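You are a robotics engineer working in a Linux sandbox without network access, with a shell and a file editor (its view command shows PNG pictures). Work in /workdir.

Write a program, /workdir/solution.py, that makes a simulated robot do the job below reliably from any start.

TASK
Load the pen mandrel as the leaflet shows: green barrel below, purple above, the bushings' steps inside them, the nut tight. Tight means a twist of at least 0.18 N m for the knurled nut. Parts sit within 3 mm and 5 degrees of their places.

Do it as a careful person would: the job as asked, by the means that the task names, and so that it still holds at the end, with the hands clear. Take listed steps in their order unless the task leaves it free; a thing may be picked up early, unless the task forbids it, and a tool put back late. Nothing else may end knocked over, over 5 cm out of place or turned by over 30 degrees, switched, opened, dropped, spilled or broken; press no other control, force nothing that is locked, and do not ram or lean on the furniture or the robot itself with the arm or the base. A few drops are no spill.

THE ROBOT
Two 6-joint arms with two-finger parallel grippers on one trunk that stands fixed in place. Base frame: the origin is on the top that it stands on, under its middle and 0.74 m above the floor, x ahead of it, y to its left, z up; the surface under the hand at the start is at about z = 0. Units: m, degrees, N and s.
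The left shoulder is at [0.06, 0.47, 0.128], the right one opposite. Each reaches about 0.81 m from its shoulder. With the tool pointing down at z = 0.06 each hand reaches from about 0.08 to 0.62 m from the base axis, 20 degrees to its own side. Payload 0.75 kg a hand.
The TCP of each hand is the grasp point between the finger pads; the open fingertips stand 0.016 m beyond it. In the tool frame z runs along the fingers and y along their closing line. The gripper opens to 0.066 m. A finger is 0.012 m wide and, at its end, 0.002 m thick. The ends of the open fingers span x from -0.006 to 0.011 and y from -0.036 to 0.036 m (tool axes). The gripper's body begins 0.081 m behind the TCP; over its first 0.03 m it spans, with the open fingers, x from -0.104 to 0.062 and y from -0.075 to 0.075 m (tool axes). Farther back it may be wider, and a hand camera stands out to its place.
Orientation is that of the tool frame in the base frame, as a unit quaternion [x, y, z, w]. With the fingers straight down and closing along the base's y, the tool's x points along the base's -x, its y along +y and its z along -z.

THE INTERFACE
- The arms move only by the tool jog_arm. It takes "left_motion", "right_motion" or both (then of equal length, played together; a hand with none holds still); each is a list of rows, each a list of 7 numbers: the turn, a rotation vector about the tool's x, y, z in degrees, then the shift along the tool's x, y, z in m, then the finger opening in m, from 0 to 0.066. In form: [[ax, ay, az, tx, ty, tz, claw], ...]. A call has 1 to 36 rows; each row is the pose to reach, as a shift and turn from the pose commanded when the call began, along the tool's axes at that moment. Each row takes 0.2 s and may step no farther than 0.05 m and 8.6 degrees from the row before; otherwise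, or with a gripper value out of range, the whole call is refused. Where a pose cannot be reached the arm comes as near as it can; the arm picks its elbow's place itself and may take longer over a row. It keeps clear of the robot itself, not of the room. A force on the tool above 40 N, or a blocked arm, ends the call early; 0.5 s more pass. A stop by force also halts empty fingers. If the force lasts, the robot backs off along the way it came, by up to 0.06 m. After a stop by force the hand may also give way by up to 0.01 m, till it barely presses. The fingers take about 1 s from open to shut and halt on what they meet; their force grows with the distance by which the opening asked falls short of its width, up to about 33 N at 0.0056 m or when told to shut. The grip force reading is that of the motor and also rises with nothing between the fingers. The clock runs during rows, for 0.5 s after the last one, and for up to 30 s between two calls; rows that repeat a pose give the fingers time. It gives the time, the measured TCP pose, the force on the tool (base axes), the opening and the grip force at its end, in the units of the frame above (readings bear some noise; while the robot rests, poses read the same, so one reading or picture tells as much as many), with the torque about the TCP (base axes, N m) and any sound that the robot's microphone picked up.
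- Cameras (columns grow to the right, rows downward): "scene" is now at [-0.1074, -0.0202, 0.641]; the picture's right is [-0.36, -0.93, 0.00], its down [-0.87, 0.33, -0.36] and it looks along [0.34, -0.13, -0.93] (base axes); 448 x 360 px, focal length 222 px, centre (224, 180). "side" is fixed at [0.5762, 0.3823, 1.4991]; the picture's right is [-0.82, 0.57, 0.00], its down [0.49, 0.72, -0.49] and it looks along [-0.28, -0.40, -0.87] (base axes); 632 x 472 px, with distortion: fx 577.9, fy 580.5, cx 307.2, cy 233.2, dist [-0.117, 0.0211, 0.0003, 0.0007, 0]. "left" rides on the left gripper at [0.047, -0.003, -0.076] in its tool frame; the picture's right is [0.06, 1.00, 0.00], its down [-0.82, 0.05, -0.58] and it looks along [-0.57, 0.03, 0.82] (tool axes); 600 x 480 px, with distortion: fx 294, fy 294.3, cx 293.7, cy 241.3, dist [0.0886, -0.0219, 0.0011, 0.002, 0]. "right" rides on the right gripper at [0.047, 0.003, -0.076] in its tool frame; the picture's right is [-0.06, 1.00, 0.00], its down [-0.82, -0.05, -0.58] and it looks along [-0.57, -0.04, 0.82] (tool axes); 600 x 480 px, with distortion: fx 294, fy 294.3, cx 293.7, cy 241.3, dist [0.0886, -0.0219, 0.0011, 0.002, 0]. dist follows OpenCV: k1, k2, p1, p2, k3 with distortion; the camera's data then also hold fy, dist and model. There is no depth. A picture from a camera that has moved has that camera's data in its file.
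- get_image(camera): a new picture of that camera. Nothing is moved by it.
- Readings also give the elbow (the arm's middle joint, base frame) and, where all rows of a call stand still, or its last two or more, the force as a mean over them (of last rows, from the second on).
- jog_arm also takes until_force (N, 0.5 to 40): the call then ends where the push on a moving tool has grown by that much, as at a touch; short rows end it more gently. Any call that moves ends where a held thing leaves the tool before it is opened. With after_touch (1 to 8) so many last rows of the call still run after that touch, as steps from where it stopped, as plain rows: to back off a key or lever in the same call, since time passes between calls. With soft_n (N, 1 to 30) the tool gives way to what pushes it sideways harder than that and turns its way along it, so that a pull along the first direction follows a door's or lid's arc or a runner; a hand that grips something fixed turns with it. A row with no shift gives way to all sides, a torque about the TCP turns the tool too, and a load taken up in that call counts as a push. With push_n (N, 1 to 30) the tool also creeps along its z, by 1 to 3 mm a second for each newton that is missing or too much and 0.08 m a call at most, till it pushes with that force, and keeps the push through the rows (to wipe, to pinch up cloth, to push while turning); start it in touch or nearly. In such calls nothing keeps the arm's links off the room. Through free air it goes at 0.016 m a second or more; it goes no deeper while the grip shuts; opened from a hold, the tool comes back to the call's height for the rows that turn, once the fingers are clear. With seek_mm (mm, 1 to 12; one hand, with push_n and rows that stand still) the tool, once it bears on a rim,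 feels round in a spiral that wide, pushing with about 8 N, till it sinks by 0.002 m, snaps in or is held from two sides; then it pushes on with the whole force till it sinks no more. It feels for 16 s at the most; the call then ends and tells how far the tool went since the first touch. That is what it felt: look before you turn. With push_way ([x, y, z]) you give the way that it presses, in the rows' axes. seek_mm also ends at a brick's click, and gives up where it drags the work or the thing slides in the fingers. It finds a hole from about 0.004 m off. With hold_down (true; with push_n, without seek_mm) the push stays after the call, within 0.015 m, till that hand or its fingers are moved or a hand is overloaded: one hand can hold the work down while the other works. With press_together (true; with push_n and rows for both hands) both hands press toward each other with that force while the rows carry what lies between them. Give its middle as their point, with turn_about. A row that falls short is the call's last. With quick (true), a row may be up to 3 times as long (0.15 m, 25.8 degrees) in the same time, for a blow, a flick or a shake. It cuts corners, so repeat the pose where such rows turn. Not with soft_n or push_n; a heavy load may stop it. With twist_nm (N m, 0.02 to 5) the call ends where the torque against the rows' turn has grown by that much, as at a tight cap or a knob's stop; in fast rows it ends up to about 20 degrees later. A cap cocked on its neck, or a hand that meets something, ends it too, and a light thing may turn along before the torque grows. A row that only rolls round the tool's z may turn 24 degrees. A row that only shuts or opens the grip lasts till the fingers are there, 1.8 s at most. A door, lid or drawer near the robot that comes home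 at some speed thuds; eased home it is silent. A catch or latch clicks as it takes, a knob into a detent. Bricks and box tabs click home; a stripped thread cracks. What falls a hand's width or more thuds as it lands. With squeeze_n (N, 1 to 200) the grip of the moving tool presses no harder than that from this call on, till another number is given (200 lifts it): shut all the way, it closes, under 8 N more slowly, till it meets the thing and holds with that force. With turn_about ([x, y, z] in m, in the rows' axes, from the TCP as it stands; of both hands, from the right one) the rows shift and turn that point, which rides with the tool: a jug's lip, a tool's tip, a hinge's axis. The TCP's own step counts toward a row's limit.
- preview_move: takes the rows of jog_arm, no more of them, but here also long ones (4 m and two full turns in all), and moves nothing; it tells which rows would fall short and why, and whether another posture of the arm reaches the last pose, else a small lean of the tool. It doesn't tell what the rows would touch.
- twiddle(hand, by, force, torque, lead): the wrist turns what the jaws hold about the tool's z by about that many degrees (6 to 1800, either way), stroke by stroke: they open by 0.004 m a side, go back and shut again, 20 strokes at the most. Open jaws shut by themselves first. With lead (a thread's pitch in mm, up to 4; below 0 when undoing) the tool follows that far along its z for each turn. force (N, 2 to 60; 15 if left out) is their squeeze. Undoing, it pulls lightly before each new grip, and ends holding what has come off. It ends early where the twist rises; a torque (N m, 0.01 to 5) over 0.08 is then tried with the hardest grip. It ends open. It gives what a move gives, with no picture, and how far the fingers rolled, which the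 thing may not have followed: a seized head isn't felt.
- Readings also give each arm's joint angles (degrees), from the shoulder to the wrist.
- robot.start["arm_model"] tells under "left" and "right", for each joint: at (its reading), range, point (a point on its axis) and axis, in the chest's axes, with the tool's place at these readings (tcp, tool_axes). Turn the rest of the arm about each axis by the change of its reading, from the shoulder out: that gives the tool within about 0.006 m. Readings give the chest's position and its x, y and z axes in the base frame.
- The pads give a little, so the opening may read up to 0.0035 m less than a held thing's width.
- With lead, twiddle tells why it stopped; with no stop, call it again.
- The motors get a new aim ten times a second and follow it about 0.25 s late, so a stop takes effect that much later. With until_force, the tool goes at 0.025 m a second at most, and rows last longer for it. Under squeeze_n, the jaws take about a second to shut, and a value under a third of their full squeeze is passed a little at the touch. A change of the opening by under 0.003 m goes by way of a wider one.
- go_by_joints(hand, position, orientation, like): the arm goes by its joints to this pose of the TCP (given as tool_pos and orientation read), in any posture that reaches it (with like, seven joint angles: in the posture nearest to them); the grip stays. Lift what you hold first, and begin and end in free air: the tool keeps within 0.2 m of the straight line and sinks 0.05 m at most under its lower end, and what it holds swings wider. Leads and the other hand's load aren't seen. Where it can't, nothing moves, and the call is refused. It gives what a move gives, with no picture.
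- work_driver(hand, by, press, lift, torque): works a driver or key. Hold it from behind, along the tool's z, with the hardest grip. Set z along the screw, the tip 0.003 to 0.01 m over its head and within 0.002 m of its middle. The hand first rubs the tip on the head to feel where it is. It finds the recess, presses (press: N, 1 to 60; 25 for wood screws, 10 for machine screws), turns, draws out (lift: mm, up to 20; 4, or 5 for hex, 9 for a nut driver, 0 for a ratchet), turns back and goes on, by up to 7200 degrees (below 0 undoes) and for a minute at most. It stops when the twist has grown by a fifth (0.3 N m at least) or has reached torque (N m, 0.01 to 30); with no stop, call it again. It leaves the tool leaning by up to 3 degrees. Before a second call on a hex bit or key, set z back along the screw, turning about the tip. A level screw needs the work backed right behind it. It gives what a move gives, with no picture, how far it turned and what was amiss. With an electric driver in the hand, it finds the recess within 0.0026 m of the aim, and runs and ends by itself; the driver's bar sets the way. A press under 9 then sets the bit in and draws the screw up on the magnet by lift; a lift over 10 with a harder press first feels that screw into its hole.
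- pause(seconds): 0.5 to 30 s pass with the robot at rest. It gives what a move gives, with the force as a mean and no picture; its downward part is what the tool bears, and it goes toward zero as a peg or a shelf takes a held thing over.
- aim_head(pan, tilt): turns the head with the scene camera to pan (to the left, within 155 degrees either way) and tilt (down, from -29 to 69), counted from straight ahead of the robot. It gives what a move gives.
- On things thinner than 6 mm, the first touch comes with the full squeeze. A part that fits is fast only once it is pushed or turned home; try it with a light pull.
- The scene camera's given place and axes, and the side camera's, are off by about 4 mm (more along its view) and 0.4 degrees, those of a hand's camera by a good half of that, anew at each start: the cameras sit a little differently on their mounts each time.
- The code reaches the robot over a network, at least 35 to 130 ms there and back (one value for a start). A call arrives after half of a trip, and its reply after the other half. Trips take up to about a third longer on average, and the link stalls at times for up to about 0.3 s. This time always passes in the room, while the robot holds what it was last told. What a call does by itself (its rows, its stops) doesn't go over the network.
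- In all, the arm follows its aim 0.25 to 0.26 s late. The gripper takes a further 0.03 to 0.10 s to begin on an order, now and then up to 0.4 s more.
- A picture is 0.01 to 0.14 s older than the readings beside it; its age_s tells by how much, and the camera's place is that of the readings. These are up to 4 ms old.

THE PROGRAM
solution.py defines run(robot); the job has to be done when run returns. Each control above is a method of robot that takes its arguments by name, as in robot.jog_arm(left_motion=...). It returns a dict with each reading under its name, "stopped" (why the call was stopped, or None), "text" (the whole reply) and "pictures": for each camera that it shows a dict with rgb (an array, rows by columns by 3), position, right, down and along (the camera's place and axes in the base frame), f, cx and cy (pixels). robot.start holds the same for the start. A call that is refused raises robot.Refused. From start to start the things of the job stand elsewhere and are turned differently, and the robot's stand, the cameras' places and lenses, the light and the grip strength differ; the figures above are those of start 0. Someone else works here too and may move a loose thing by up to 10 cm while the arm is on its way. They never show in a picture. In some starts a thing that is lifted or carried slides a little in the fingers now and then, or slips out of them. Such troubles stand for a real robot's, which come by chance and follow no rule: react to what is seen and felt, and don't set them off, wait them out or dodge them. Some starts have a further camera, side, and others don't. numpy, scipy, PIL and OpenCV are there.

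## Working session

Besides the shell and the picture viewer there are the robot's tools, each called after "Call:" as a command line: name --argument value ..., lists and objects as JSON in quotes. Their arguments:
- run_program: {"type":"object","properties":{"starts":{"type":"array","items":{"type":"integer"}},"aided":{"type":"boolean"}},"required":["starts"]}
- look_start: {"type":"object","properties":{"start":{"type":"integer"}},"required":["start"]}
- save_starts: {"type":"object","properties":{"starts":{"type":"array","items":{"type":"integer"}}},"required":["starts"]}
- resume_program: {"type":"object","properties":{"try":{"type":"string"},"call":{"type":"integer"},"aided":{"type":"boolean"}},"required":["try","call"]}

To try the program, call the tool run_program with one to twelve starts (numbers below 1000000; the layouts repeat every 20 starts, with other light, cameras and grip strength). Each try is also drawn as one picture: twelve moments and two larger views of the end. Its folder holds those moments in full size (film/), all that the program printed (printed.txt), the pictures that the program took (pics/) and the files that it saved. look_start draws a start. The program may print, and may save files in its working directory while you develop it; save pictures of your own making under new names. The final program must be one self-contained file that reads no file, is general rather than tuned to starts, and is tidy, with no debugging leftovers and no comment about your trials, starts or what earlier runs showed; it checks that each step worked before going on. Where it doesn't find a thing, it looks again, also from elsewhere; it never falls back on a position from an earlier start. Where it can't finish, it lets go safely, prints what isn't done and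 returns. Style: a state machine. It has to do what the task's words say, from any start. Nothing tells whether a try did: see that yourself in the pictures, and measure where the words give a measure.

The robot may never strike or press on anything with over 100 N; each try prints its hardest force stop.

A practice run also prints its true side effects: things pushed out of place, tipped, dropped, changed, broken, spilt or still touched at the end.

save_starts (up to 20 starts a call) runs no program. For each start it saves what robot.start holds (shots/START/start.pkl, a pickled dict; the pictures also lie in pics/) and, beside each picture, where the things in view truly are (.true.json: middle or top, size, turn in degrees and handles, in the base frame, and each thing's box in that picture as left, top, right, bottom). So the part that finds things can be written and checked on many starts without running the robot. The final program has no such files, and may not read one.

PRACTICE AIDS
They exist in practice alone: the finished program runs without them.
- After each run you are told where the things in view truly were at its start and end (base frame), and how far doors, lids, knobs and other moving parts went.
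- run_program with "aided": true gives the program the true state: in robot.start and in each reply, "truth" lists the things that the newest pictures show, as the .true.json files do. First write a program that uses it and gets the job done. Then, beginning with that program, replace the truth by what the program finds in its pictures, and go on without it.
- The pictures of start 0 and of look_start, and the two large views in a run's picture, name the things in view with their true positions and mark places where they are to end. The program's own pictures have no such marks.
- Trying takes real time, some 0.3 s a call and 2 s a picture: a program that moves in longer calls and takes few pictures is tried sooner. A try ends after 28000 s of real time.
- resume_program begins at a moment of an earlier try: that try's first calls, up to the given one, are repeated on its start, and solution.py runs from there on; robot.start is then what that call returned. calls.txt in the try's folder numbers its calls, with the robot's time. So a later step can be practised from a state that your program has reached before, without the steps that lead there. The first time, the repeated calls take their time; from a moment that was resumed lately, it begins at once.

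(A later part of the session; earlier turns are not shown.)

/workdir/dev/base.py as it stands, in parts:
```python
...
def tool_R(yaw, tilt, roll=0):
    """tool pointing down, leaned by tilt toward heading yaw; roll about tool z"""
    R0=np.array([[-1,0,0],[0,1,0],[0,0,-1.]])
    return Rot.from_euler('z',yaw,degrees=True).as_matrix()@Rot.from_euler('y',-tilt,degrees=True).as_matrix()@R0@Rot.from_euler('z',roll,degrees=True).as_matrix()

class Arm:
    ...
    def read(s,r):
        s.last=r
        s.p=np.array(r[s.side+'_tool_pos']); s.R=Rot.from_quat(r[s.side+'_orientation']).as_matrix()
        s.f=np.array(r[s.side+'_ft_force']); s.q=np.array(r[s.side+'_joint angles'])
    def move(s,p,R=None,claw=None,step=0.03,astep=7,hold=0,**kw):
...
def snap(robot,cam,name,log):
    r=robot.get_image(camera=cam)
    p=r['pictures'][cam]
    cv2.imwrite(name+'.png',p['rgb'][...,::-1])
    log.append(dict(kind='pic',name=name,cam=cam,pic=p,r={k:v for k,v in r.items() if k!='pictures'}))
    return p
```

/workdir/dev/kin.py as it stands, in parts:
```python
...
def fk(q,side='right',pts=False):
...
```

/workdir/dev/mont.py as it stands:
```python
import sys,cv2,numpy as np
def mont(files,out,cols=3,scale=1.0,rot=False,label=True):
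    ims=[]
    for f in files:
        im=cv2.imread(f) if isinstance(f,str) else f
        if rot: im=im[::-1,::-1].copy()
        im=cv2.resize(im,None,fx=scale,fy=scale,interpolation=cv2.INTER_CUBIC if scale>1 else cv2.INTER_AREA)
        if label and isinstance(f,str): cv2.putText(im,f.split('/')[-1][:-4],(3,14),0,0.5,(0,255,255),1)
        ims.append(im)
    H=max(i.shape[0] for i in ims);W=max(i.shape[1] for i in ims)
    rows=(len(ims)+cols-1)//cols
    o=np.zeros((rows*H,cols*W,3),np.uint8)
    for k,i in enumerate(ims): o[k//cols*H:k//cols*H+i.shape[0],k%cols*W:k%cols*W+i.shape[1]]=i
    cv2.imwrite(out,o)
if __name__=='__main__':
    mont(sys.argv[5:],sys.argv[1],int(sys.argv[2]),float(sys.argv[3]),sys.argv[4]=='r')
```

View /workdir/view/b.png

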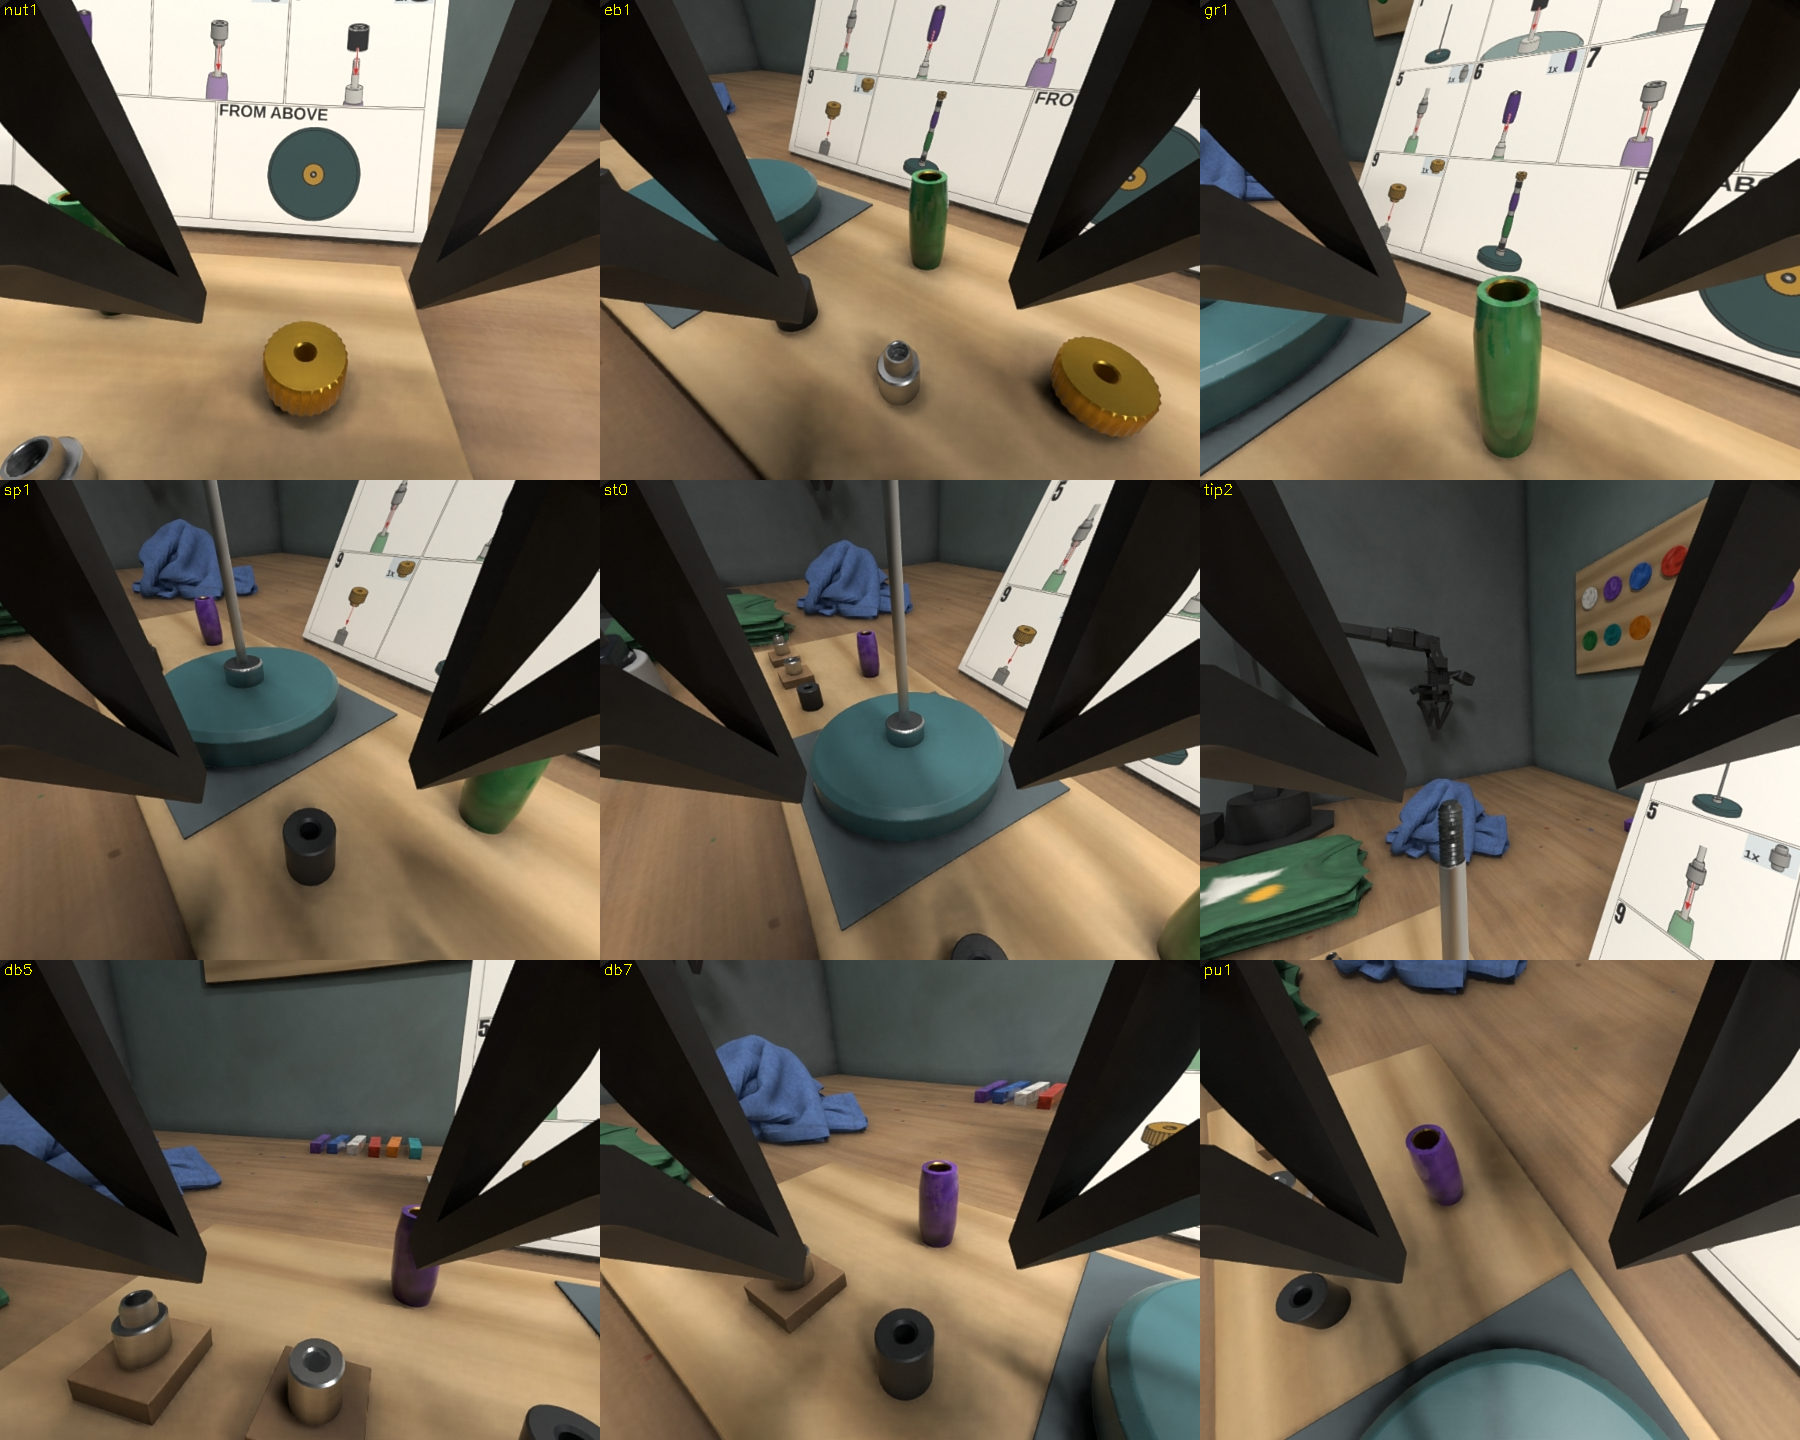

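```bash
cd /workdir
cat > dev/vis.py <<'E'
import numpy as np, cv2, pickle
from scipy.spatial.transform import Rotation as Rot
from scipy.optimize import least_squares
np.set_printoptions(precision=4, suppress=True, linewidth=200)
class View:
    def __init__(s,p):
        s.rgb=p['rgb']; s.t=np.array(p['position'],float)
        R=np.array([p['right'],p['down'],p['along']],float).T
        u,_,v=np.linalg.svd(R); s.R=u@v
        s.f=np.array([p['f'],p.get('fy',p['f'])]); s.c=np.array([p['cx'],p['cy']]); s.k=np.array(p.get('dist',[0]*5),float)
        s.img=cv2.GaussianBlur(np.sqrt(s.rgb.astype(np.float32)+4)*16,(0,0),0.7)
    def cam(s,X,R=None,t=None):
        return (np.asarray(X)-(s.t if t is None else t))@(s.R if R is None else R)
    def pix(s,C):
        z=np.maximum(C[...,2],1e-3); x=C[...,0]/z; y=C[...,1]/z; r=np.minimum(x*x+y*y,2.5); k1,k2,p1,p2,k3=s.k
        g=1+r*(k1+r*(k2+r*k3))
        return np.stack([x*g+2*p1*x*y+p2*(r+2*x*x),y*g+p1*(r+2*y*y)+2*p2*x*y],-1)*s.f+s.c
    def proj(s,X,R=None,t=None): return s.pix(s.cam(X,R,t))
    def sample(s,uv):
        uv=np.asarray(uv,np.float32)
        return cv2.remap(s.img,uv[...,0],uv[...,1],cv2.INTER_LINEAR,borderMode=cv2.BORDER_REPLICATE)
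def seg(a,b,n):
    a=np.array(a,float);b=np.array(b,float); w=(np.arange(n)+.5)[:,None]/n
    return a+(b-a)*w, np.tile((b-a)/np.linalg.norm(b-a),(n,1))
def circ(c,r,n):
    a=np.arange(n)*2*np.pi/n
    return np.array(c)+r*np.c_[np.cos(a),np.sin(a),0*a], np.c_[-np.sin(a),np.cos(a),0*a]
def rect(c,a,b,z,d):
    P=[(c[0]-a,c[1]-b,z),(c[0]+a,c[1]-b,z),(c[0]+a,c[1]+b,z),(c[0]-a,c[1]+b,z)]
    L=[seg(P[i],P[(i+1)%4],int((2*a if i%2==0 else 2*b)/d)) for i in range(4)]
    return np.vstack([l[0] for l in L]),np.vstack([l[1] for l in L])
def pics(run):
    return [l for l in pickle.load(open(f'/workdir/runs/{run}/log.pkl','rb')) if l['kind']=='pic']
def draw(v,P,R=None,t=None,im=None,col=(0,0,255),sc=1):
    if im is None: im=cv2.resize(np.ascontiguousarray(v.rgb[...,::-1]),None,fx=sc,fy=sc,interpolation=cv2.INTER_CUBIC)
    C=v.cam(P,R,t); uv=v.pix(C)[C[:,2]>0.01]
    for u in (uv+.5)*sc-.5:
        if abs(u).max()<5000: cv2.circle(im,(int(round(u[0]*16)),int(round(u[1]*16))),12,col,-1,cv2.LINE_AA,4)
    return im
E
cat > dev/t1.py <<'E'
import sys; sys.path.insert(0,'/workdir/dev')
from vis import *
L=pics('002_start0')+pics('003_start0')
print(L[5]['r']['truth'] if 0 else '', L[5]['pic'].keys())
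def boxpts(t):
    c=np.array(t['centre']); r=t['size'][1]/2; z0,z1=t['foot_top_z']
    return np.array([[c[0]+a*r,c[1]+b*r,z] for a in(-1,1) for b in (-1,1) for z in (z0,z1)])
out={}
for l in L:
    if l['cam']!='right': continue
    v=View(l['pic']); T=l['r']['truth']
    T=T['things'] if isinstance(T,dict) and 'things' in T else T
    if l is L[0]: print(T[:2])
    T=[t for t in T if any(w in t['name'] for w in('barrel','spacer','bushing','nut')) and 'box' in t]
    print(l['name'],[(t['name'][:5],t['box']) for t in T][:3])
E
python3 dev/t1.py | head -20
```

```text
 dict_keys(['position', 'right', 'down', 'along', 'f', 'cx', 'cy', 'fy', 'dist', 'model', 'age_s', 'rgb'])
[{'name': 'black spacer', 'centre': [0.165, -0.12, 0.024], 'size': [0.019, 0.018, 0.02], 'yaw': 90.0, 'tilt': 0, 'foot_top_z': [0.014, 0.034]}, {'name': 'end bushing', 'centre': [0.165, -0.4, 0.025], 'size': [0.016, 0.015, 0.021], 'yaw': 90.0, 'tilt': 0, 'foot_top_z': [0.014, 0.035]}]
leaf0 []
leaf1 []
leaf2 []
leaf3 []
top0 []
top1 []
l0 []
l1 []
r0 []
nut0 []
nut1 []
nut2 []
eb0 []
eb1 []
eb2 []
gr0 []
gr1 []
gr2 []
```

```bash
cd /workdir; cat > dev/t1.py <<'E'
import sys; sys.path.insert(0,'/workdir/dev')
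from vis import *
from mont import mont
L={l['name']:l for l in pics('002_start0')+pics('003_start0')}
PARTS=[(.165,-.34,.009,.034),(.165,-.12,.009,.034),(.165,-.4,.005,.035),(.165,-.06,.0075,.037),(.165,0,.005,.044),(.235,-.37,.008,.068),(.235,-.09,.008,.058),(.2,-.46,.0135,.032)]
P=np.vstack([rect((.2,-.23),.08,.28,.014,.005)[0],rect((.2,-.23),.07,.07,.016,.005)[0],circ((.2,-.23,.032),.06,60)[0],seg((.2,-.23,.03),(.2,-.23,.237),30)[0]]+[circ((x,y,z),r,12)[0] for x,y,r,z in PARTS])
ims=[draw(View(L[n]['pic']),P) for n in ['top0','top1','l0','r0','st0','db7']]
mont(ims,'/workdir/view/a.png',3,1,True)
E
python3 dev/t1.py
```

```text
(no output)
```

View /workdir/view/a.png

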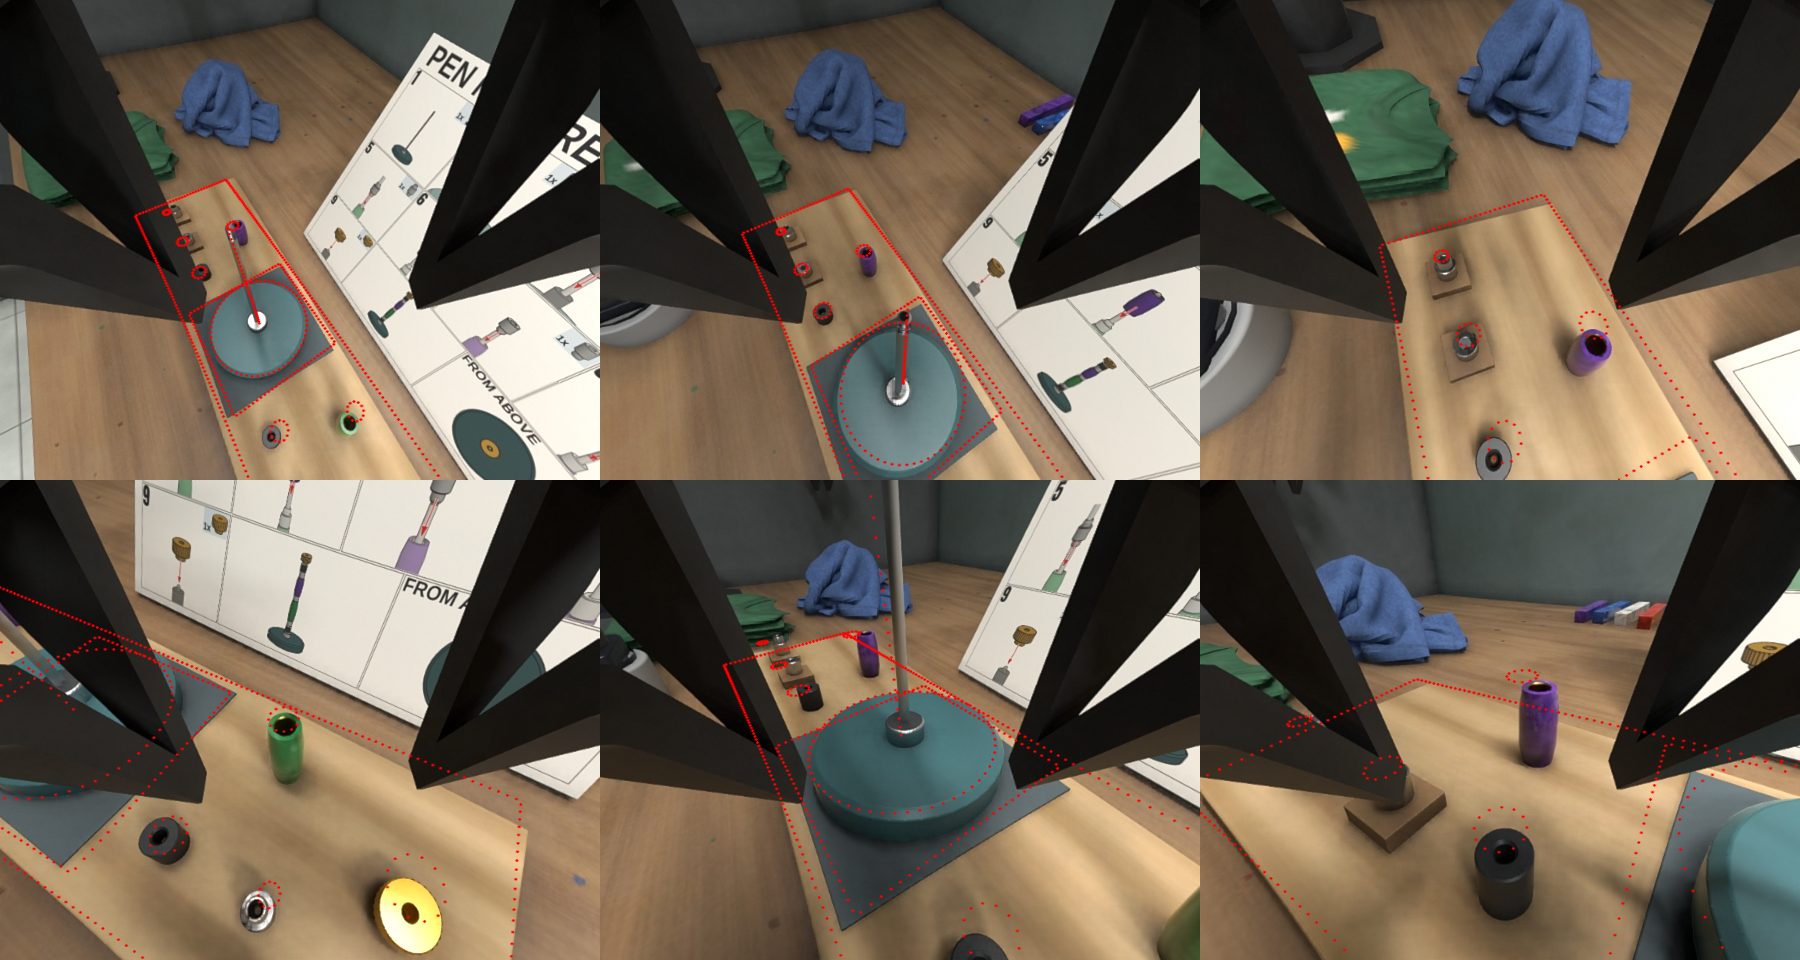

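```bash
cd /workdir; cat >> dev/vis.py <<'E'
def revolve(c,prof,eye,n=16,rims=(),axis=np.array([0,0,1.])):
    """contour points of a body of revolution; prof=[(r,h),...] side segments, rims=[(r,h,which)]"""
    c=np.array(c,float); P=[];T=[]
    e=eye-c; eh=e@axis; u=e-eh*axis; d=np.linalg.norm(u); u=u/d; w=np.cross(axis,u)
    for (r0,h0),(r1,h1) in prof:
        m=max(2,int(abs(h1-h0)/0.002)); s=(np.arange(m)+.5)/m
        r=r0+(r1-r0)*s; h=h0+(h1-h0)*s; k=(r1-r0)/(h1-h0)
        ca=(r+k*(eh-h))/d; ok=abs(ca)<0.98; ca=ca[ok]; r=r[ok]; h=h[ok]
        for sg in(-1,1):
            dirs=ca[:,None]*u+sg*np.sqrt(1-ca**2)[:,None]*w
            P.append(c+r[:,None]*dirs+h[:,None]*axis); T.append(axis+k*dirs)
    for r,h,which in rims:
        lim=np.arccos(np.clip(r/d,-1,1))
        s=(np.arange(n)+.5)/n
        a={'all':s*2*np.pi,'near':(2*s-1)*lim*.92,'far':np.pi+(2*s-1)*(np.pi-lim)*.95}[which]
        dirs=np.cos(a)[:,None]*u+np.sin(a)[:,None]*w
        P.append(c+r*dirs+h*axis); T.append(np.cross(axis,dirs))
    return np.vstack(P),np.vstack(T)
def search(v,P,T,R,t,rng,mask):
    uv=v.proj(P,R,t); d=v.proj(P+T*1e-4,R,t)-uv; d/=np.linalg.norm(d,axis=1,keepdims=True)+1e-12
    n=np.c_[-d[:,1],d[:,0]]
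    H,W=v.rgb.shape[:2]
    ok=(v.cam(P,R,t)[:,2]>0.02)&(uv[:,0]>3)&(uv[:,0]<W-4)&(uv[:,1]>3)&(uv[:,1]<H-4)
    if mask is not None:
        ii=np.clip(uv,0,[W-1,H-1]).astype(int); ok&=~mask[ii[:,1],ii[:,0]]
    o=np.arange(-rng-1,rng+1.01,.5)
    g=uv[:,None]+o[None,:,None]*n[:,None]
    g=np.clip(g,-50,1000)
    s=(v.sample(g)+v.sample(g+d[:,None])+v.sample(g-d[:,None]))/3
    G=np.linalg.norm(s[:,2:]-s[:,:-2],axis=2); o=o[1:-1]
    pk=(G[:,1:-1]>=G[:,:-2])&(G[:,1:-1]>=G[:,2:])
    sc=np.where(pk,np.minimum(G[:,1:-1],25)*np.exp(-.5*(o[1:-1]/(rng*.7))**2),0)
    j=sc.argmax(1)+1; i=np.arange(len(P))
    a,b,c=G[i,j-1],G[i,j],G[i,j+1]
    off=o[j]+.5*np.clip(.5*(a-c)/np.minimum(a-2*b+c,-1e-6),-.5,.5)
    w=np.clip((b-2)/8,0,1)*ok*(sc.max(1)>0)
    return uv+off[:,None]*n,n,w,ok
E
cat > dev/t2.py <<'E'
import sys; sys.path.insert(0,'/workdir/dev')
from vis import *
from mont import mont
from scipy import ndimage
def barrel(h,r0=.008,r1=.01):
    z=np.linspace(0,h,9); r=r0+(r1-r0)*np.sin(np.pi*z/h)
    return [((r[i],z[i]),(r[i+1],z[i+1])) for i in range(8)],[(r0,h,'all'),(r0,0,'near')]
SP=([((.009,0),(.009,.02))],[(.009,.02,'far'),(.009,0,'near')])
NUT=([((.0135,.006),(.0135,.018))],[(.0135,.018,'all')])
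OBJ=[((.165,-.34,.014),SP),((.165,-.12,.014),SP),((.235,-.37,.014),barrel(.054)),((.235,-.09,.014),barrel(.044)),((.2,-.46,.014),NUT),
 ((.165,-.4,.014),([((.0075,0),(.0075,.014))],[(.0075,0,'near')])),((.165,-.06,.016),([((.0075,.009),(.0075,.021))],[(.0075,.021,'far')])),((.165,0,.016),([((.0075,.009),(.0075,.021))],[]))]
def model(eye):
    A=[rect((.2,-.23),.08,.28,.014,.008),rect((.2,-.23),.07,.07,.016,.004)]
    A.append(revolve((.2,-.23,.016),[],eye,40,[(.06,0,'near'),(.06,.016,'far')]))
    A+=[revolve(c,m[0],eye,12,m[1]) for c,m in OBJ]
    return np.vstack([a[0] for a in A]),np.vstack([a[1] for a in A])
def pose(v,x): return Rot.from_rotvec(x[:3]).as_matrix()@v.R, v.t+x[3:]
def coarse(v,mask,rs):
    P,T=model(v.t); H,W=mask.shape
    mu=np.zeros(6); sd=np.array([.04]*3+[.007]*3); C=np.diag(sd**2)
    for it,b in enumerate([5,5,4,4,3,3,2,2,1.5,1.5]):
        im=cv2.GaussianBlur(v.img,(0,0),1.0); gx=cv2.Sobel(im,-1,1,0)/8; gy=cv2.Sobel(im,-1,0,1)/8
        m=np.sqrt((gx**2+gy**2).sum(2)); k=np.minimum(m,7)/(m+1e-6)*(m>2)*~mask
        J=np.dstack([(gx*gx).sum(2),(gx*gy).sum(2),(gy*gy).sum(2)])*(k**2)[...,None]
        J=cv2.GaussianBlur(J,(0,0),b)
        R,t=pose(v,mu); uv=v.proj(P,R,t); d=v.proj(P+T*1e-4,R,t)-uv; d/=np.linalg.norm(d,axis=1,keepdims=True)+1e-12
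        ok=(v.cam(P,R,t)[:,2]>.02)&(abs(uv-[300,240])<[320,260]).all(1)
        X=rs.multivariate_normal(mu,C,1500); Rs=Rot.from_rotvec(X[:,:3]).as_matrix()@v.R
        U=v.pix(np.einsum('knj,kji->kni',P[ok][None]-(v.t+X[:,3:])[:,None],Rs)).astype(np.float32)
        s=cv2.remap(J,U[...,0],U[...,1],cv2.INTER_LINEAR); nx=-d[ok,1]; ny=d[ok,0]
        e=s[...,0]*nx*nx+2*s[...,1]*nx*ny+s[...,2]*ny*ny; e2=s[...,0]+s[...,2]-e
        sc=np.maximum(e-e2,0).mean(1)*np.exp(-.01*((X/sd)**2).sum(1))
        E=X[np.argsort(-sc)[:60]]; mu=E[:30].mean(0); C=np.cov(E.T)*1.2+np.diag((sd*.02)**2)
    return mu
def fit(v,mask,x):
    for rng in (5,4,3,2,2):
        R,t=pose(v,x); P,T=model(t); q,n,w,ok=search(v,P,T,R,t,rng,mask)
        f=lambda x: np.r_[((v.proj(P,*pose(v,x))-q)*n).sum(1)*w,x[:3]*2,x[3:]*10]
        r=least_squares(f,x,loss='cauchy',f_scale=rng/5); x=r.x
    res=abs(f(x)[:-6]); good=((res<1)&(w>.3)).sum()
    cov=np.linalg.inv(r.jac.T@r.jac)
    return x,good,ok.sum(),np.sqrt(np.diag(cov))
def fmask(L):
    mx=np.median([l['pic']['rgb'].max(2)<62 for l in L if l['cam']=='right'],0)>.5
    mx=np.mean([l['pic']['rgb'].max(2)<75 for l in L if l['cam']=='right'],0)>.85
    return ndimage.binary_dilation(ndimage.binary_opening(mx,iterations=2),iterations=5)
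if __name__=='__main__':
    L=sum([pics(r) for r in sys.argv[2:]],[]); mask=fmask(L); rs=np.random.default_rng(0); out=[]
    for l in L:
        if l['cam']!='right' or l['name'].startswith('leaf'): continue
        v=View(l['pic']); x,g,n,sd=fit(v,mask,coarse(v,mask,rs))
        R,t=pose(v,x); r=l['r']; Rt=Rot.from_quat(r['right_orientation']).as_matrix(); p=np.array(r['right_tool_pos'])
        ptrue=t+R@v.R.T@(p-v.t)
        print(f"{l['name']:5s} {g:3d}/{n:3d} rot",np.degrees(x[:3]).round(1),'tool',np.degrees(Rt.T@x[:3]).round(1),'dTCP',((ptrue-p)*1000).round(1),'sd',np.degrees(sd[:3]).max().round(2),'q',np.array(r['right_joint angles'])[[0,1,3,4,5,6]].round(0))
        out.append(dict(l=l,x=x,g=g,n=n,sd=sd,R=R,t=t))
    pickle.dump(out,open(f'/workdir/dev/{sys.argv[1]}.pkl','wb'))
E
python3 dev/t2.py fit0 002_start0 003_start0
```

```text
Traceback (most recent call last):
  File "/workdir/dev/t2.py", line 52, in <module>
    R,t=pose(v,x); r=l['r']; Rt=Rot.from_quat(r['right_orientation']).as_matrix(); p=np.array(r['right_tool_pos'])
                                              ~^^^^^^^^^^^^^^^^^^^^^
KeyError: 'right_orientation'
```

```bash
cd /workdir; python3 - <<'E'
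import re
s=open('dev/vis.py').read()
s=s.replace('''    return [l for l in pickle.load(open(f'/workdir/runs/{run}/log.pkl','rb')) if l['kind']=='pic']''','''    out=[];last=None
    for l in pickle.load(open(f'/workdir/runs/{run}/log.pkl','rb')):
        if l['kind']=='move' and l['side']=='right': last=l
        if l['kind']=='pic': l['own']=l['r']; l['r']=last['r']; out.append(l)
    return out''')
open('dev/vis.py','w').write(s)
import sys; sys.path.insert(0,'dev')
from vis import *
l=pics('003_start0')[0]; print({k:v for k,v in l['own'].items() if k!='truth'})
E
python3 dev/t2.py fit0 002_start0 003_start0
```

```text
{'stopped': None, 'text': 'taken', 'taken': ''}
top0  421/517 rot [-1.  -1.8  3.5] tool [ 2.1 -0.2 -3.5] dTCP [-2.1  6.9  0.1] sd 0.36 q [ 46. -26.  96.  -1. 111. -14.]
top1  336/393 rot [-0.4 -1.3  3.8] tool [ 1.4 -0.4 -3.8] dTCP [ 2.5  5.9 -1.4] sd 0.44 q [ 61. -15.  96.  -1.  99.   0.]
l0    128/173 rot [-0.2 -0.8  4.1] tool [ 0.9 -0.1 -4.1] dTCP [ 3.1  6.5 -0.3] sd 0.26 q [73. 11. 89. -1. 80.  3.]
l1     72/ 89 rot [-0.5 -1.9  4.6] tool [ 0.4 -0.3 -5. ] dTCP [1.5 7.4 0.8] sd 0.17 q [ 78.  11. 108.  -5.  42.  11.]
r0    238/304 rot [-1.  -0.7  4.3] tool [ 1.2 -0.1 -4.3] dTCP [ 6.   2.9 -0.5] sd 0.16 q [ 27. -37. 143.  -0.  74.  -3.]
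nut0  189/217 rot [-1.  -0.6  3.9] tool [ 1.1 -0.5 -3.9] dTCP [ 5.3 -0.4 -0.3] sd 0.36 q [  4. -43. 131.  -0.  92.   0.]
nut1   53/ 60 rot [-2.4 -0.7  4.2] tool [ 0.5 -0.6 -4.9] dTCP [6.4 0.1 1.7] sd 0.28 q [  6. -59. 166.  -1.  50.   2.]
nut2  132/150 rot [-1.1 -0.7  4. ] tool [ 1.5 -0.6 -3.9] dTCP [ 5.3 -0.1 -1.1] sd 0.28 q [  4. -37. 139.  -0.  83.  -1.]
eb0   315/377 rot [-0.9 -0.8  4. ] tool [ 1.4 -0.  -4. ] dTCP [ 5.5  3.6 -1. ] sd 0.17 q [ 30. -41. 140.   1.  84.  -4.]
eb1   221/305 rot [-1.8 -1.7  4.1] tool [ 1.  -0.3 -4.7] dTCP [ 6.   3.6 -0.1] sd 0.14 q [ 26. -60. 163.   5.  58.  -9.]
eb2   325/378 rot [-0.8 -0.7  4.1] tool [ 1.4 -0.  -3.9] dTCP [ 5.5  3.3 -1.2] sd 0.18 q [ 30. -39. 138.   1.  86.  -3.]
gr0   120/171 rot [-2.2 -1.9  3.9] tool [ 1.7 -0.5 -4.5] dTCP [2.  2.3 6.8] sd 0.4 q [ 28. -37. 139.   2.  64.  -2.]
gr1   100/140 rot [-2.2 -2.5  4.4] tool [ 0.1 -1.  -5.4] dTCP [6.3 5.3 0.7] sd 0.2 q [ 27. -46. 164.   6.  28.  -7.]
gr2   118/170 rot [-2.2 -1.9  3.9] tool [ 1.8 -0.4 -4.5] dTCP [0.9 1.2 8.7] sd 0.31 q [ 27. -37. 140.   2.  62.  -3.]
sp0   331/459 rot [-0.4 -1.2  4.2] tool [ 1.5 -0.2 -4.1] dTCP [ 3.8  5.  -2.1] sd 0.25 q [ 46. -31. 134.   3.  82.  -6.]
sp1   232/366 rot [-1.3 -1.8  4.3] tool [ 0.6  0.1 -4.8] dTCP [5.  5.8 0.9] sd 0.13 q [ 45. -46. 160.   7.  47.  -9.]
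sp2   344/471 rot [-0.4 -1.3  4.2] tool [ 1.6 -0.3 -4.1] dTCP [ 3.3  4.8 -2.5] sd 0.24 q [ 46. -31. 134.   3.  82.  -6.]
st0   272/424 rot [-1.1 -2.3  4.1] tool [ 1.   0.1 -4.8] dTCP [3.  6.1 0.6] sd 0.15 q [ 52. -42. 152.   8.  50. -10.]
st1   434/531 rot [-0.6 -1.8  4.1] tool [ 1.4 -0.2 -4.2] dTCP [ 2.9  5.6 -1.1] sd 0.23 q [ 53. -34. 130.   4.  78.  -7.]
st2   526/605 rot [-0.4 -1.5  3.6] tool [ 1.8 -0.2 -3.5] dTCP [ 0.2  6.4 -1.1] sd 0.3 q [ 52. -24. 100.   3. 108.  -7.]
tip0  341/403 rot [-0.2 -1.2  3.7] tool [ 1.4 -0.2 -3.6] dTCP [ 1.6  5.9 -1.7] sd 0.48 q [ 54.  -8.  87.   3. 106.  -4.]
tip1   31/ 82 rot [-5.9  4.9 -5.2] tool [3.6 7.2 4.6] dTCP [  7.7  -1.2 -23.9] sd 0.79 q [ 48. -46. 130.  15.  48. -15.]
tip2   43/138 rot [-7.1  2.1 -0.2] tool [ 1.6  7.2 -1. ] dTCP [ -9.2 -15.8  -5.1] sd 0.57 q [ 50. -43. 136.  15.  38. -15.]
tip3   58/122 rot [-3.9 -1.9  1.6] tool [ 1.2  2.5 -3.7] dTCP [-17.8 -14.4 -25.9] sd 0.87 q [ 48. -46. 131.  16.  48. -16.]
tip4  340/408 rot [-0.2 -1.3  3.6] tool [ 1.5 -0.3 -3.5] dTCP [ 0.6  6.3 -1.1] sd 0.52 q [ 54.  -6.  79.   4. 112.  -5.]
db0   143/171 rot [-0.  -1.8  3.1] tool [ 1.9 -0.3 -3. ] dTCP [-4.5  8.   0. ] sd 0.53 q [ 70.  30.  28.   5. 126.  -0.]
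db1   107/150 rot [ 0.3 -0.7  4.2] tool [ 0.9 -0.1 -4.2] dTCP [ 2.5  5.7 -1.4] sd 0.24 q [71. 19. 83.  4. 82. -2.]
db2    76/129 rot [ 0.4 -0.9  4.4] tool [ 1.  -0.3 -4.4] dTCP [ 1.5  7.  -3.4] sd 0.21 q [72. 21. 92.  4. 70. -2.]
db3   118/156 rot [ 0.2 -0.7  4.2] tool [ 1.  -0.1 -4.1] dTCP [ 2.1  5.9 -1.6] sd 0.2 q [72. 19. 84.  4. 82. -2.]
db4   108/135 rot [-1.4 -1.6  4. ] tool [ 0.  -1.2 -4.3] dTCP [6.6 5.5 3. ] sd 0.27 q [ 84.  10.  98. -25.  65.  77.]
db5   101/132 rot [-1.5 -1.7  4.6] tool [-0.9 -1.3 -4.9] dTCP [5.  5.8 3.5] sd 0.13 q [ 89.  15. 109. -42.  54.  98.]
db6   204/241 rot [-0.8 -2.   4.2] tool [ 0.7 -1.1 -4.6] dTCP [4.9 6.5 0.5] sd 0.2 q [ 76.  -2. 112. -10.  59.  45.]
db7   142/195 rot [-1.1 -2.1  4.4] tool [ 0.  -1.  -4.9] dTCP [4.5 7.2 1.4] sd 0.12 q [ 81.  -0. 126. -27.  38.  65.]
db8   200/247 rot [-0.7 -2.   4.3] tool [ 0.7 -1.2 -4.6] dTCP [5.  6.4 0.5] sd 0.23 q [ 76.  -2. 112. -10.  59.  45.]
pu0   235/266 rot [-0.3 -1.2  4.1] tool [ 1.5 -0.  -4. ] dTCP [ 2.5  5.7 -0.9] sd 0.25 q [58.  6. 97.  4. 82. -4.]
pu1   163/256 rot [-0.2 -0.9  4.3] tool [ 1.2 -0.  -4.3] dTCP [ 2.8  5.7 -1.8] sd 0.15 q [ 58.  10. 107.   4.  67.  -4.]
pu2   280/299 rot [ 0.  -0.5  3.7] tool [ 0.7 -0.  -3.6] dTCP [ 4.7  6.2 -2. ] sd 0.53 q [ 56.  10.  60.   4. 114.  -4.]
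```

```bash
cd /workdir; cat > dev/t3.py <<'E'
import sys; sys.path.insert(0,'/workdir/dev')
from vis import *
import t2
from kin import fk
D=[d for d in pickle.load(open(f'/workdir/dev/{sys.argv[1]}.pkl','rb')) if d['g']>.58*d['n'] and d['g']>45]
mask=t2.fmask([d['l'] for d in D])
idx=[0,1,3,4,5,6]
OBS=[]
for d in D:
    v=View(d['l']['pic']); P,T=t2.model(d['t']); q,n,w,ok=search(v,P,T,d['R'],d['t'],2,mask); k=w>.2
    r=d['l']['r']; qq=np.array(r['right_joint angles']); p0,R0,J=fk(qq,pts=True)
    d['q']=qq; d['p0']=p0; d['R0']=R0
    # gravity lever of hand about each joint
    Rt=Rot.from_quat(r['right_orientation']).as_matrix(); p=np.array(r['right_tool_pos'])
    tw=[]
    for i in idx:
        dq=np.zeros(7); dq[i]=.01; p1,R1=fk(qq+dq)
        w_=Rot.from_matrix(R1@R0.T).as_rotvec()/np.radians(.01); tw.append(np.r_[w_,(p1-p0)/np.radians(.01)])
    d['J']=np.array(tw).T
    com=R0@np.array([-.01,0,-.12]); d['g_']=-(d['J'][3:].T+np.cross(d['J'][:3].T,com))[:,2]
    d['p']=p; d['Rt']=Rt
    OBS.append((v,P[k],q[k],n[k],w[k],d))
print('fk vs read',np.abs([d['p']-d['p0'] for d in D]).max(0))
def campose(d,v,x,mode):
    dq=x[:6]+(x[12:18]*d['g_'] if mode>0 else 0)
    e=d['J']@dq
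    Rw=Rot.from_rotvec(e[:3]).as_matrix()
    Rc=Rot.from_rotvec(d['Rt']@x[6:9]).as_matrix()
    return Rw@Rc@v.R, d['p']+e[3:]+Rw@(v.t-d['p']+d['Rt']@x[9:12])+ (x[18:21] if mode>1 else 0)
for mode in (0,1,2):
    sd=np.r_[[.05]*6,[.005]*3,[.002]*3,[.3]*6,[.01]*3]
    f=lambda x: np.concatenate([((v.proj(P,*campose(d,v,x,mode))-q)*n).sum(1)*w*.2 for v,P,q,n,w,d in OBS]+[x/sd])
    r=least_squares(f,np.zeros(21),loss='soft_l1',f_scale=.2); x=r.x
    print('mode',mode,'cost',r.cost,'off',np.degrees(x[:6]).round(2),'cam',np.degrees(x[6:9]).round(2),(x[9:12]*1e3).round(1),'sag deg/m',np.degrees(x[12:18]).round(1),(x[18:]*1e3).round(1))
    E=[]
    for v,P,q,n,w,d in OBS:
        R,t=campose(d,v,x,mode); tc=v.R.T@(d['p']-v.t)
        E.append(np.r_[np.degrees(Rot.from_matrix(d['R']@R.T).as_rotvec()),(d['t']+d['R']@tc-t-R@tc)*1e3])
        if mode==1: print(d['l']['name'],E[-1].round(1),end='; ')
    print('\n rms',np.sqrt(np.mean(np.square(E),0)).round(2),'med',np.median(np.abs(E),0).round(2))
E
python3 dev/t3.py fit0
```

```text
fk vs read [0.0005 0.0005 0.0008]
mode 0 cost 100.35681748076156 off [ 0.2   0.08 -0.14 -1.11 -0.13 -3.8 ] cam [-0.02 -0.07 -0.02] [-5.8  1.9  1.9] sag deg/m [0. 0. 0. 0. 0. 0.] [0. 0. 0.]

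 rms [0.24 0.41 0.18 2.14 0.78 2.07] med [0.14 0.28 0.1  0.78 0.48 0.81]
mode 1 cost 99.08149185195376 off [ 0.21  0.31 -0.2  -1.11 -0.06 -3.79] cam [-0.03 -0.16 -0.02] [-5.6  1.8  1.7] sag deg/m [ 0.  -0.4 -0.  -0.2 -2.1 -1. ] [0. 0. 0.]
top0 [-0.3 -1.  -0.1 -6.1  1.9  1.6]; top1 [-0.  -0.4 -0.1 -1.5  0.1  0.2]; l0 [-0.1  0.2 -0.1  0.7 -0.1  1.5]; l1 [-0.1  0.2  0.3  0.4 -0.2  0.3]; r0 [-0.2 -0.1 -0.1 -0.3  0.3  0.7]; nut0 [ 0.1 -0.3 -0.1 -1.7  0.3  0.9]; nut1 [ 0.1 -0.3  0.2 -0.6 -0.3  0. ]; nut2 [-0.3 -0.5 -0.2 -1.4  0.5  0.7]; eb0 [-0.3 -0.2 -0.1 -0.6  1.   0.6]; eb1 [ 0.  -0.3  0.1  0.3  0.5 -1.1]; eb2 [-0.3 -0.1 -0.1 -0.4  0.7  0.7]; gr0 [-0.5 -0.7 -0.2 -4.4 -0.9  6.6]; gr1 [ 0.4 -0.7  0.6  1.1  1.  -1.7]; gr2 [-0.6 -0.7 -0.2 -5.4 -1.9  8.6]; sp0 [-0.2 -0.4 -0.1 -0.9  0.7 -0.1]; sp1 [-0.1  0.1  0.1  0.7  0.7  0.1]; sp2 [-0.2 -0.6 -0.1 -1.5  0.4 -0.5]; st0 [-0.3 -0.1 -0.  -0.5  0.5 -0.1]; st1 [-0.1 -0.4 -0.  -1.2  0.3 -0.1]; st2 [-0.2 -0.7 -0.1 -3.8  1.1  0.9]; tip0 [-0.1 -0.4 -0.1 -2.1  0.5  0.6]; tip4 [-0.1 -0.5 -0.1 -3.   0.8  1.1]; db0 [-0.3 -1.  -0.3 -5.7  1.6  2.4]; db1 [-0.   0.2 -0.   0.7 -0.5  0.9]; db2 [ 0.1 -0.  -0.  -0.2  0.6 -1.1]; db3 [-0.1  0.1 -0.1  0.3 -0.3  0.8]; db4 [ 0.   0.  -0.1 -0.1 -0.1  0.7]; db5 [ 0.4 -0.1  0.6 -0.5 -0.6  0. ]; db6 [-0.1 -0.3 -0.1 -0.8  0.   0.1]; db7 [ 0.1 -0.1  0.1  0.1 -0.1 -0.4]; db8 [ 0.  -0.3 -0.  -0.7 -0.1  0. ]; pu0 [-0.3 -0.3 -0.1 -0.8  0.1  1.4]; pu1 [-0.2 -0.1 -0.1 -0.3 -0.1  0.5]; pu2 [-0.   0.3  0.   1.6  0.4  0.3]; 
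 rms [0.24 0.43 0.19 2.21 0.74 2.05] med [0.14 0.29 0.09 0.77 0.47 0.66]
mode 2 cost 95.93974906983745 off [ 0.29  0.21 -0.01 -1.14 -0.14 -3.7 ] cam [-0.09 -0.13 -0.02] [-5.4  1.1  2.8] sag deg/m [-0.  -0.2 -0.2  0.2 -0.  -1.8] [0.2 0.7 1.5]

 rms [0.23 0.47 0.17 2.3  0.7  2.04] med [0.13 0.34 0.09 0.8  0.39 0.63]
```

```bash
cd /workdir
cat > dev/e3.py <<'E'
def run(robot):
    log=[]
    A=Arm(robot,'right',log)
    print(robot.preview_move(right_motion=[[0,0,0,0.01,0,0,0.066]]))
    A.move([0.3,-0.47,0.3])
    R=tool_R(60,0); p0=np.array([0.2,-0.23,0.275])
    A.move(p0+[0,0,0.02],R); A.move(p0,R,hold=1); snap(robot,'right','s0',log)
    r=robot.pause(seconds=2); A.read(r); print('pause',(A.p-p0)*1000,A.f)
    u=np.array([.5,.866,0]); w=np.array([-.866,.5,0]); z=np.array([0,0,1.]); B=np.array([u,w,z])
    import io,contextlib
    k=0
    for name,ax in(('rad',u),('tan',w),('z',z)):
        for s in [1,2,3,4,5,6,7,8,7,6,5,4,3,2,1,0,-1,-2,-3,-4,0]:
            with contextlib.redirect_stdout(io.StringIO()): A.move(p0+ax*s*.001,R)
            print(name,s,(B@(A.p-p0)*1000).round(1),(B@A.f).round(1),A.q[[0,1,3,4,5,6]])
            if s in(4,8,0,-4): snap(robot,'right',f'{name}{k}_{s}',log); k+=1
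    for c in (0.05,0.03,0.02,0.015,0.005,0.0):
        r=A.move(p0+[0,0,.03],R,claw=c,hold=5); print(r['right_opening'],r['right_grasp_force']); snap(robot,'right',f'claw{int(c*1000)}',log)
    pickle.dump(log,open('log.pkl','wb'))
E
cat dev/base.py dev/e3.py > solution.py
```

```text
(no output)
```

Call:
run_program --starts '[0]'

```text
start 0: the program ran to its end; ended at 78 s after 99 calls; force stops 0; side effects: none; picture: runs/004_start0/film.png
truly, at the start (base frame, m): black spacer middle [0.165, -0.12, 0.024], turned 90.0 degrees; end bushing middle [0.165, -0.4, 0.025], turned 90.0 degrees; green pen barrel middle [0.235, -0.37, 0.041], turned 90.0 degrees; double bushing middle [0.165, 0.0, 0.03], turned 90.0 degrees; purple pen barrel middle [0.235, -0.09, 0.036], turned 90.0 degrees; end bushing middle [0.165, -0.06, 0.027], turned 90.0 degrees; black spacer middle [0.165, -0.34, 0.024], turned 90.0 degrees; knurled nut middle [0.2, -0.46, 0.023], turned -90.0 degrees; mandrel leaflet middle [0.423, -0.329, 0.133], turned -91.0 degrees; blue t-shirt middle [0.342, 0.233, 0.031]; red t-shirt middle [0.668, -0.323, 0.031]; mandrel stand middle [0.2, -0.23, 0.126], turned -90.0 degrees; mandrel parts board middle [0.2, -0.23, 0.013], turned -90.0 degrees; folded green t-shirt middle [0.095, 0.195, 0.031], turned -89.0 degrees; folded green t-shirt middle [0.105, 0.199, 0.01], turned -91.0 degrees
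truly, at the end (base frame, m): black spacer middle [0.165, -0.12, 0.024], turned 90.0 degrees; end bushing middle [0.165, -0.4, 0.025], turned 90.0 degrees; green pen barrel middle [0.235, -0.37, 0.041], turned 90.0 degrees; double bushing middle [0.165, 0.0, 0.03], turned 90.0 degrees; purple pen barrel middle [0.235, -0.09, 0.036], turned 90.0 degrees; end bushing middle [0.165, -0.06, 0.027], turned 90.0 degrees; black spacer middle [0.165, -0.34, 0.024], turned 90.0 degrees; knurled nut middle [0.2, -0.46, 0.023], turned -90.0 degrees; mandrel stand middle [0.2, -0.23, 0.126], turned -90.0 degrees; mandrel parts board middle [0.2, -0.23, 0.013], turned -90.0 degrees; blue t-shirt middle [0.342, 0.233, 0.031]; mandrel leaflet middle [0.423, -0.329, 0.133], turned -91.0 degrees; folded green t-shirt middle [0.095, 0.195, 0.031], turned -89.0 degrees; folded green t-shirt middle [0.105, 0.199, 0.01], turned -91.0 degrees
97.9   0.3]
z 2 [-0.8 -0.9 -2.6] [-4.2 -0.6 -5.1] [ 60.2 -14.7  97.2  -0.9  98.    0.3]
z 3 [-1.2 -0.8 -1.4] [-3.4 -0.8 -4.5] [ 60.3 -14.7  97.   -0.9  98.3   0.4]
z 4 [-0.7 -0.8  0.4] [-5.  -0.3 -4.6] [ 60.3 -14.7  96.6  -0.9  98.5   0.4]
z 5 [-0.9 -0.6  1.2] [-5.3  0.3 -4.4] [ 60.3 -14.7  96.5  -0.9  98.6   0.4]
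z 6 [-1.2 -0.2  2.8] [-4.4 -0.4 -4. ] [ 60.3 -14.6  96.2  -0.9  99.    0.4]
z 7 [-0.5 -0.2  4.4] [-5.  -0.8 -4.2] [ 60.3 -14.6  95.9  -0.9  99.1   0.4]
z 8 [-0.7 -0.2  4.5] [-3.8 -0.1 -5.2] [ 60.3 -14.6  95.8  -0.9  99.2   0.4]
z 7 [-0.6 -0.1  4.6] [-2.2 -0.7 -1.8] [ 60.3 -14.6  95.8  -0.9  99.2   0.4]
z 6 [-0.6 -0.1  4.6] [-0.7  1.   0.6] [ 60.4 -14.6  95.8  -0.9  99.2   0.4]
z 5 [-0.4 -0.1  4. ] [ 3.  -0.1  3.7] [ 60.4 -14.6  95.9  -0.9  99.    0.4]
z 4 [-0.  -0.1  3.3] [ 2.9 -0.3  4. ] [ 60.4 -14.6  96.1  -0.9  98.9   0.5]
z 3 [-0.1 -0.   1.2] [ 2.5 -0.4  4.8] [ 60.4 -14.6  96.4  -0.9  98.5   0.5]
z 2 [0.  0.1 0.1] [ 3.  -1.3  5.1] [ 60.4 -14.6  96.6  -0.9  98.4   0.5]
z 1 [-0.1  0.2 -0.8] [2.9 0.  4. ] [ 60.4 -14.6  96.8  -0.9  98.2   0.5]
z 0 [ 0.1  0.2 -1.8] [2.9 0.  4.7] [ 60.4 -14.6  97.   -0.9  98.1   0.5]
z -1 [ 0.2  0.2 -3.2] [ 4.1 -0.3  3.9] [ 60.4 -14.6  97.2  -0.9  97.9   0.5]
z -2 [ 0.1  0.2 -3.3] [ 4.  -0.2  4.2] [ 60.4 -14.6  97.3  -0.9  97.8   0.5]
z -3 [ 0.3  0.4 -4.5] [ 4.1 -0.1  3.4] [ 60.4 -14.6  97.6  -0.9  97.5   0.5]
z -4 [ 0.7  0.3 -5.2] [3.1 0.6 4.6] [ 60.4 -14.6  97.7  -0.9  97.4   0.5]
z 0 [-0.2  0.5 -4.8] [-2.6  0.3 -5.1] [ 60.4 -14.6  97.6  -0.9  97.6   0.5]
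right t 66.5 cmd [ 0.2   -0.23   0.305] err [-0.5 -0.4 -1.6] rot [-0.7 -0.7 -0.4] f [-2.4 -4.  -4.8] q [ 60.4 -13.8   0.   90.4  -0.9 103.7   0.5] None
0.0497 0.0
right t 68.7 cmd [ 0.2   -0.23   0.305] err [-0.5 -0.3 -1.5] rot [-0.7 -0.7  0. ] f [-0.5 -1.3  0. ] q [ 60.4 -13.8   0.   90.4  -0.9 103.7   0.2] None
0.0301 0.1
right t 70.9 cmd [ 0.2   -0.23   0.305] err [-0.5 -0.3 -1.7] rot [-0.8 -0.6  0. ] f [-3.  -4.6 -5.4] q [ 60.4 -13.7   0.   90.3  -0.9 103.8   0.2] None
0.0201 0.1
right t 73.1 cmd [ 0.2   -0.23   0.305] err [-0.4 -0.2 -1.5] rot [-0.8 -0.6  0. ] f [-0.1 -0.8  0.3] q [ 60.4 -13.7   0.   90.3  -0.9 103.8   0.2] None
0.0148 0.0
right t 75.4 cmd [ 0.2   -0.23   0.305] err [-0.4  0.  -1.5] rot [-0.6 -0.5  0. ] f [-0.7  0.1 -0.6] q [ 60.4 -13.6   0.   90.2  -0.9 103.8   0.2] None
0.0061 0.1
right t 77.6 cmd [ 0.2   -0.23   0.305] err [-0.3  0.1 -1.4] rot [-0.6 -0.5  0. ] f [-0.7 -0.6 -0.1] q [ 60.4 -13.6   0.   90.2  -0.9 103.8   0.2] None
0.0 25.9
```

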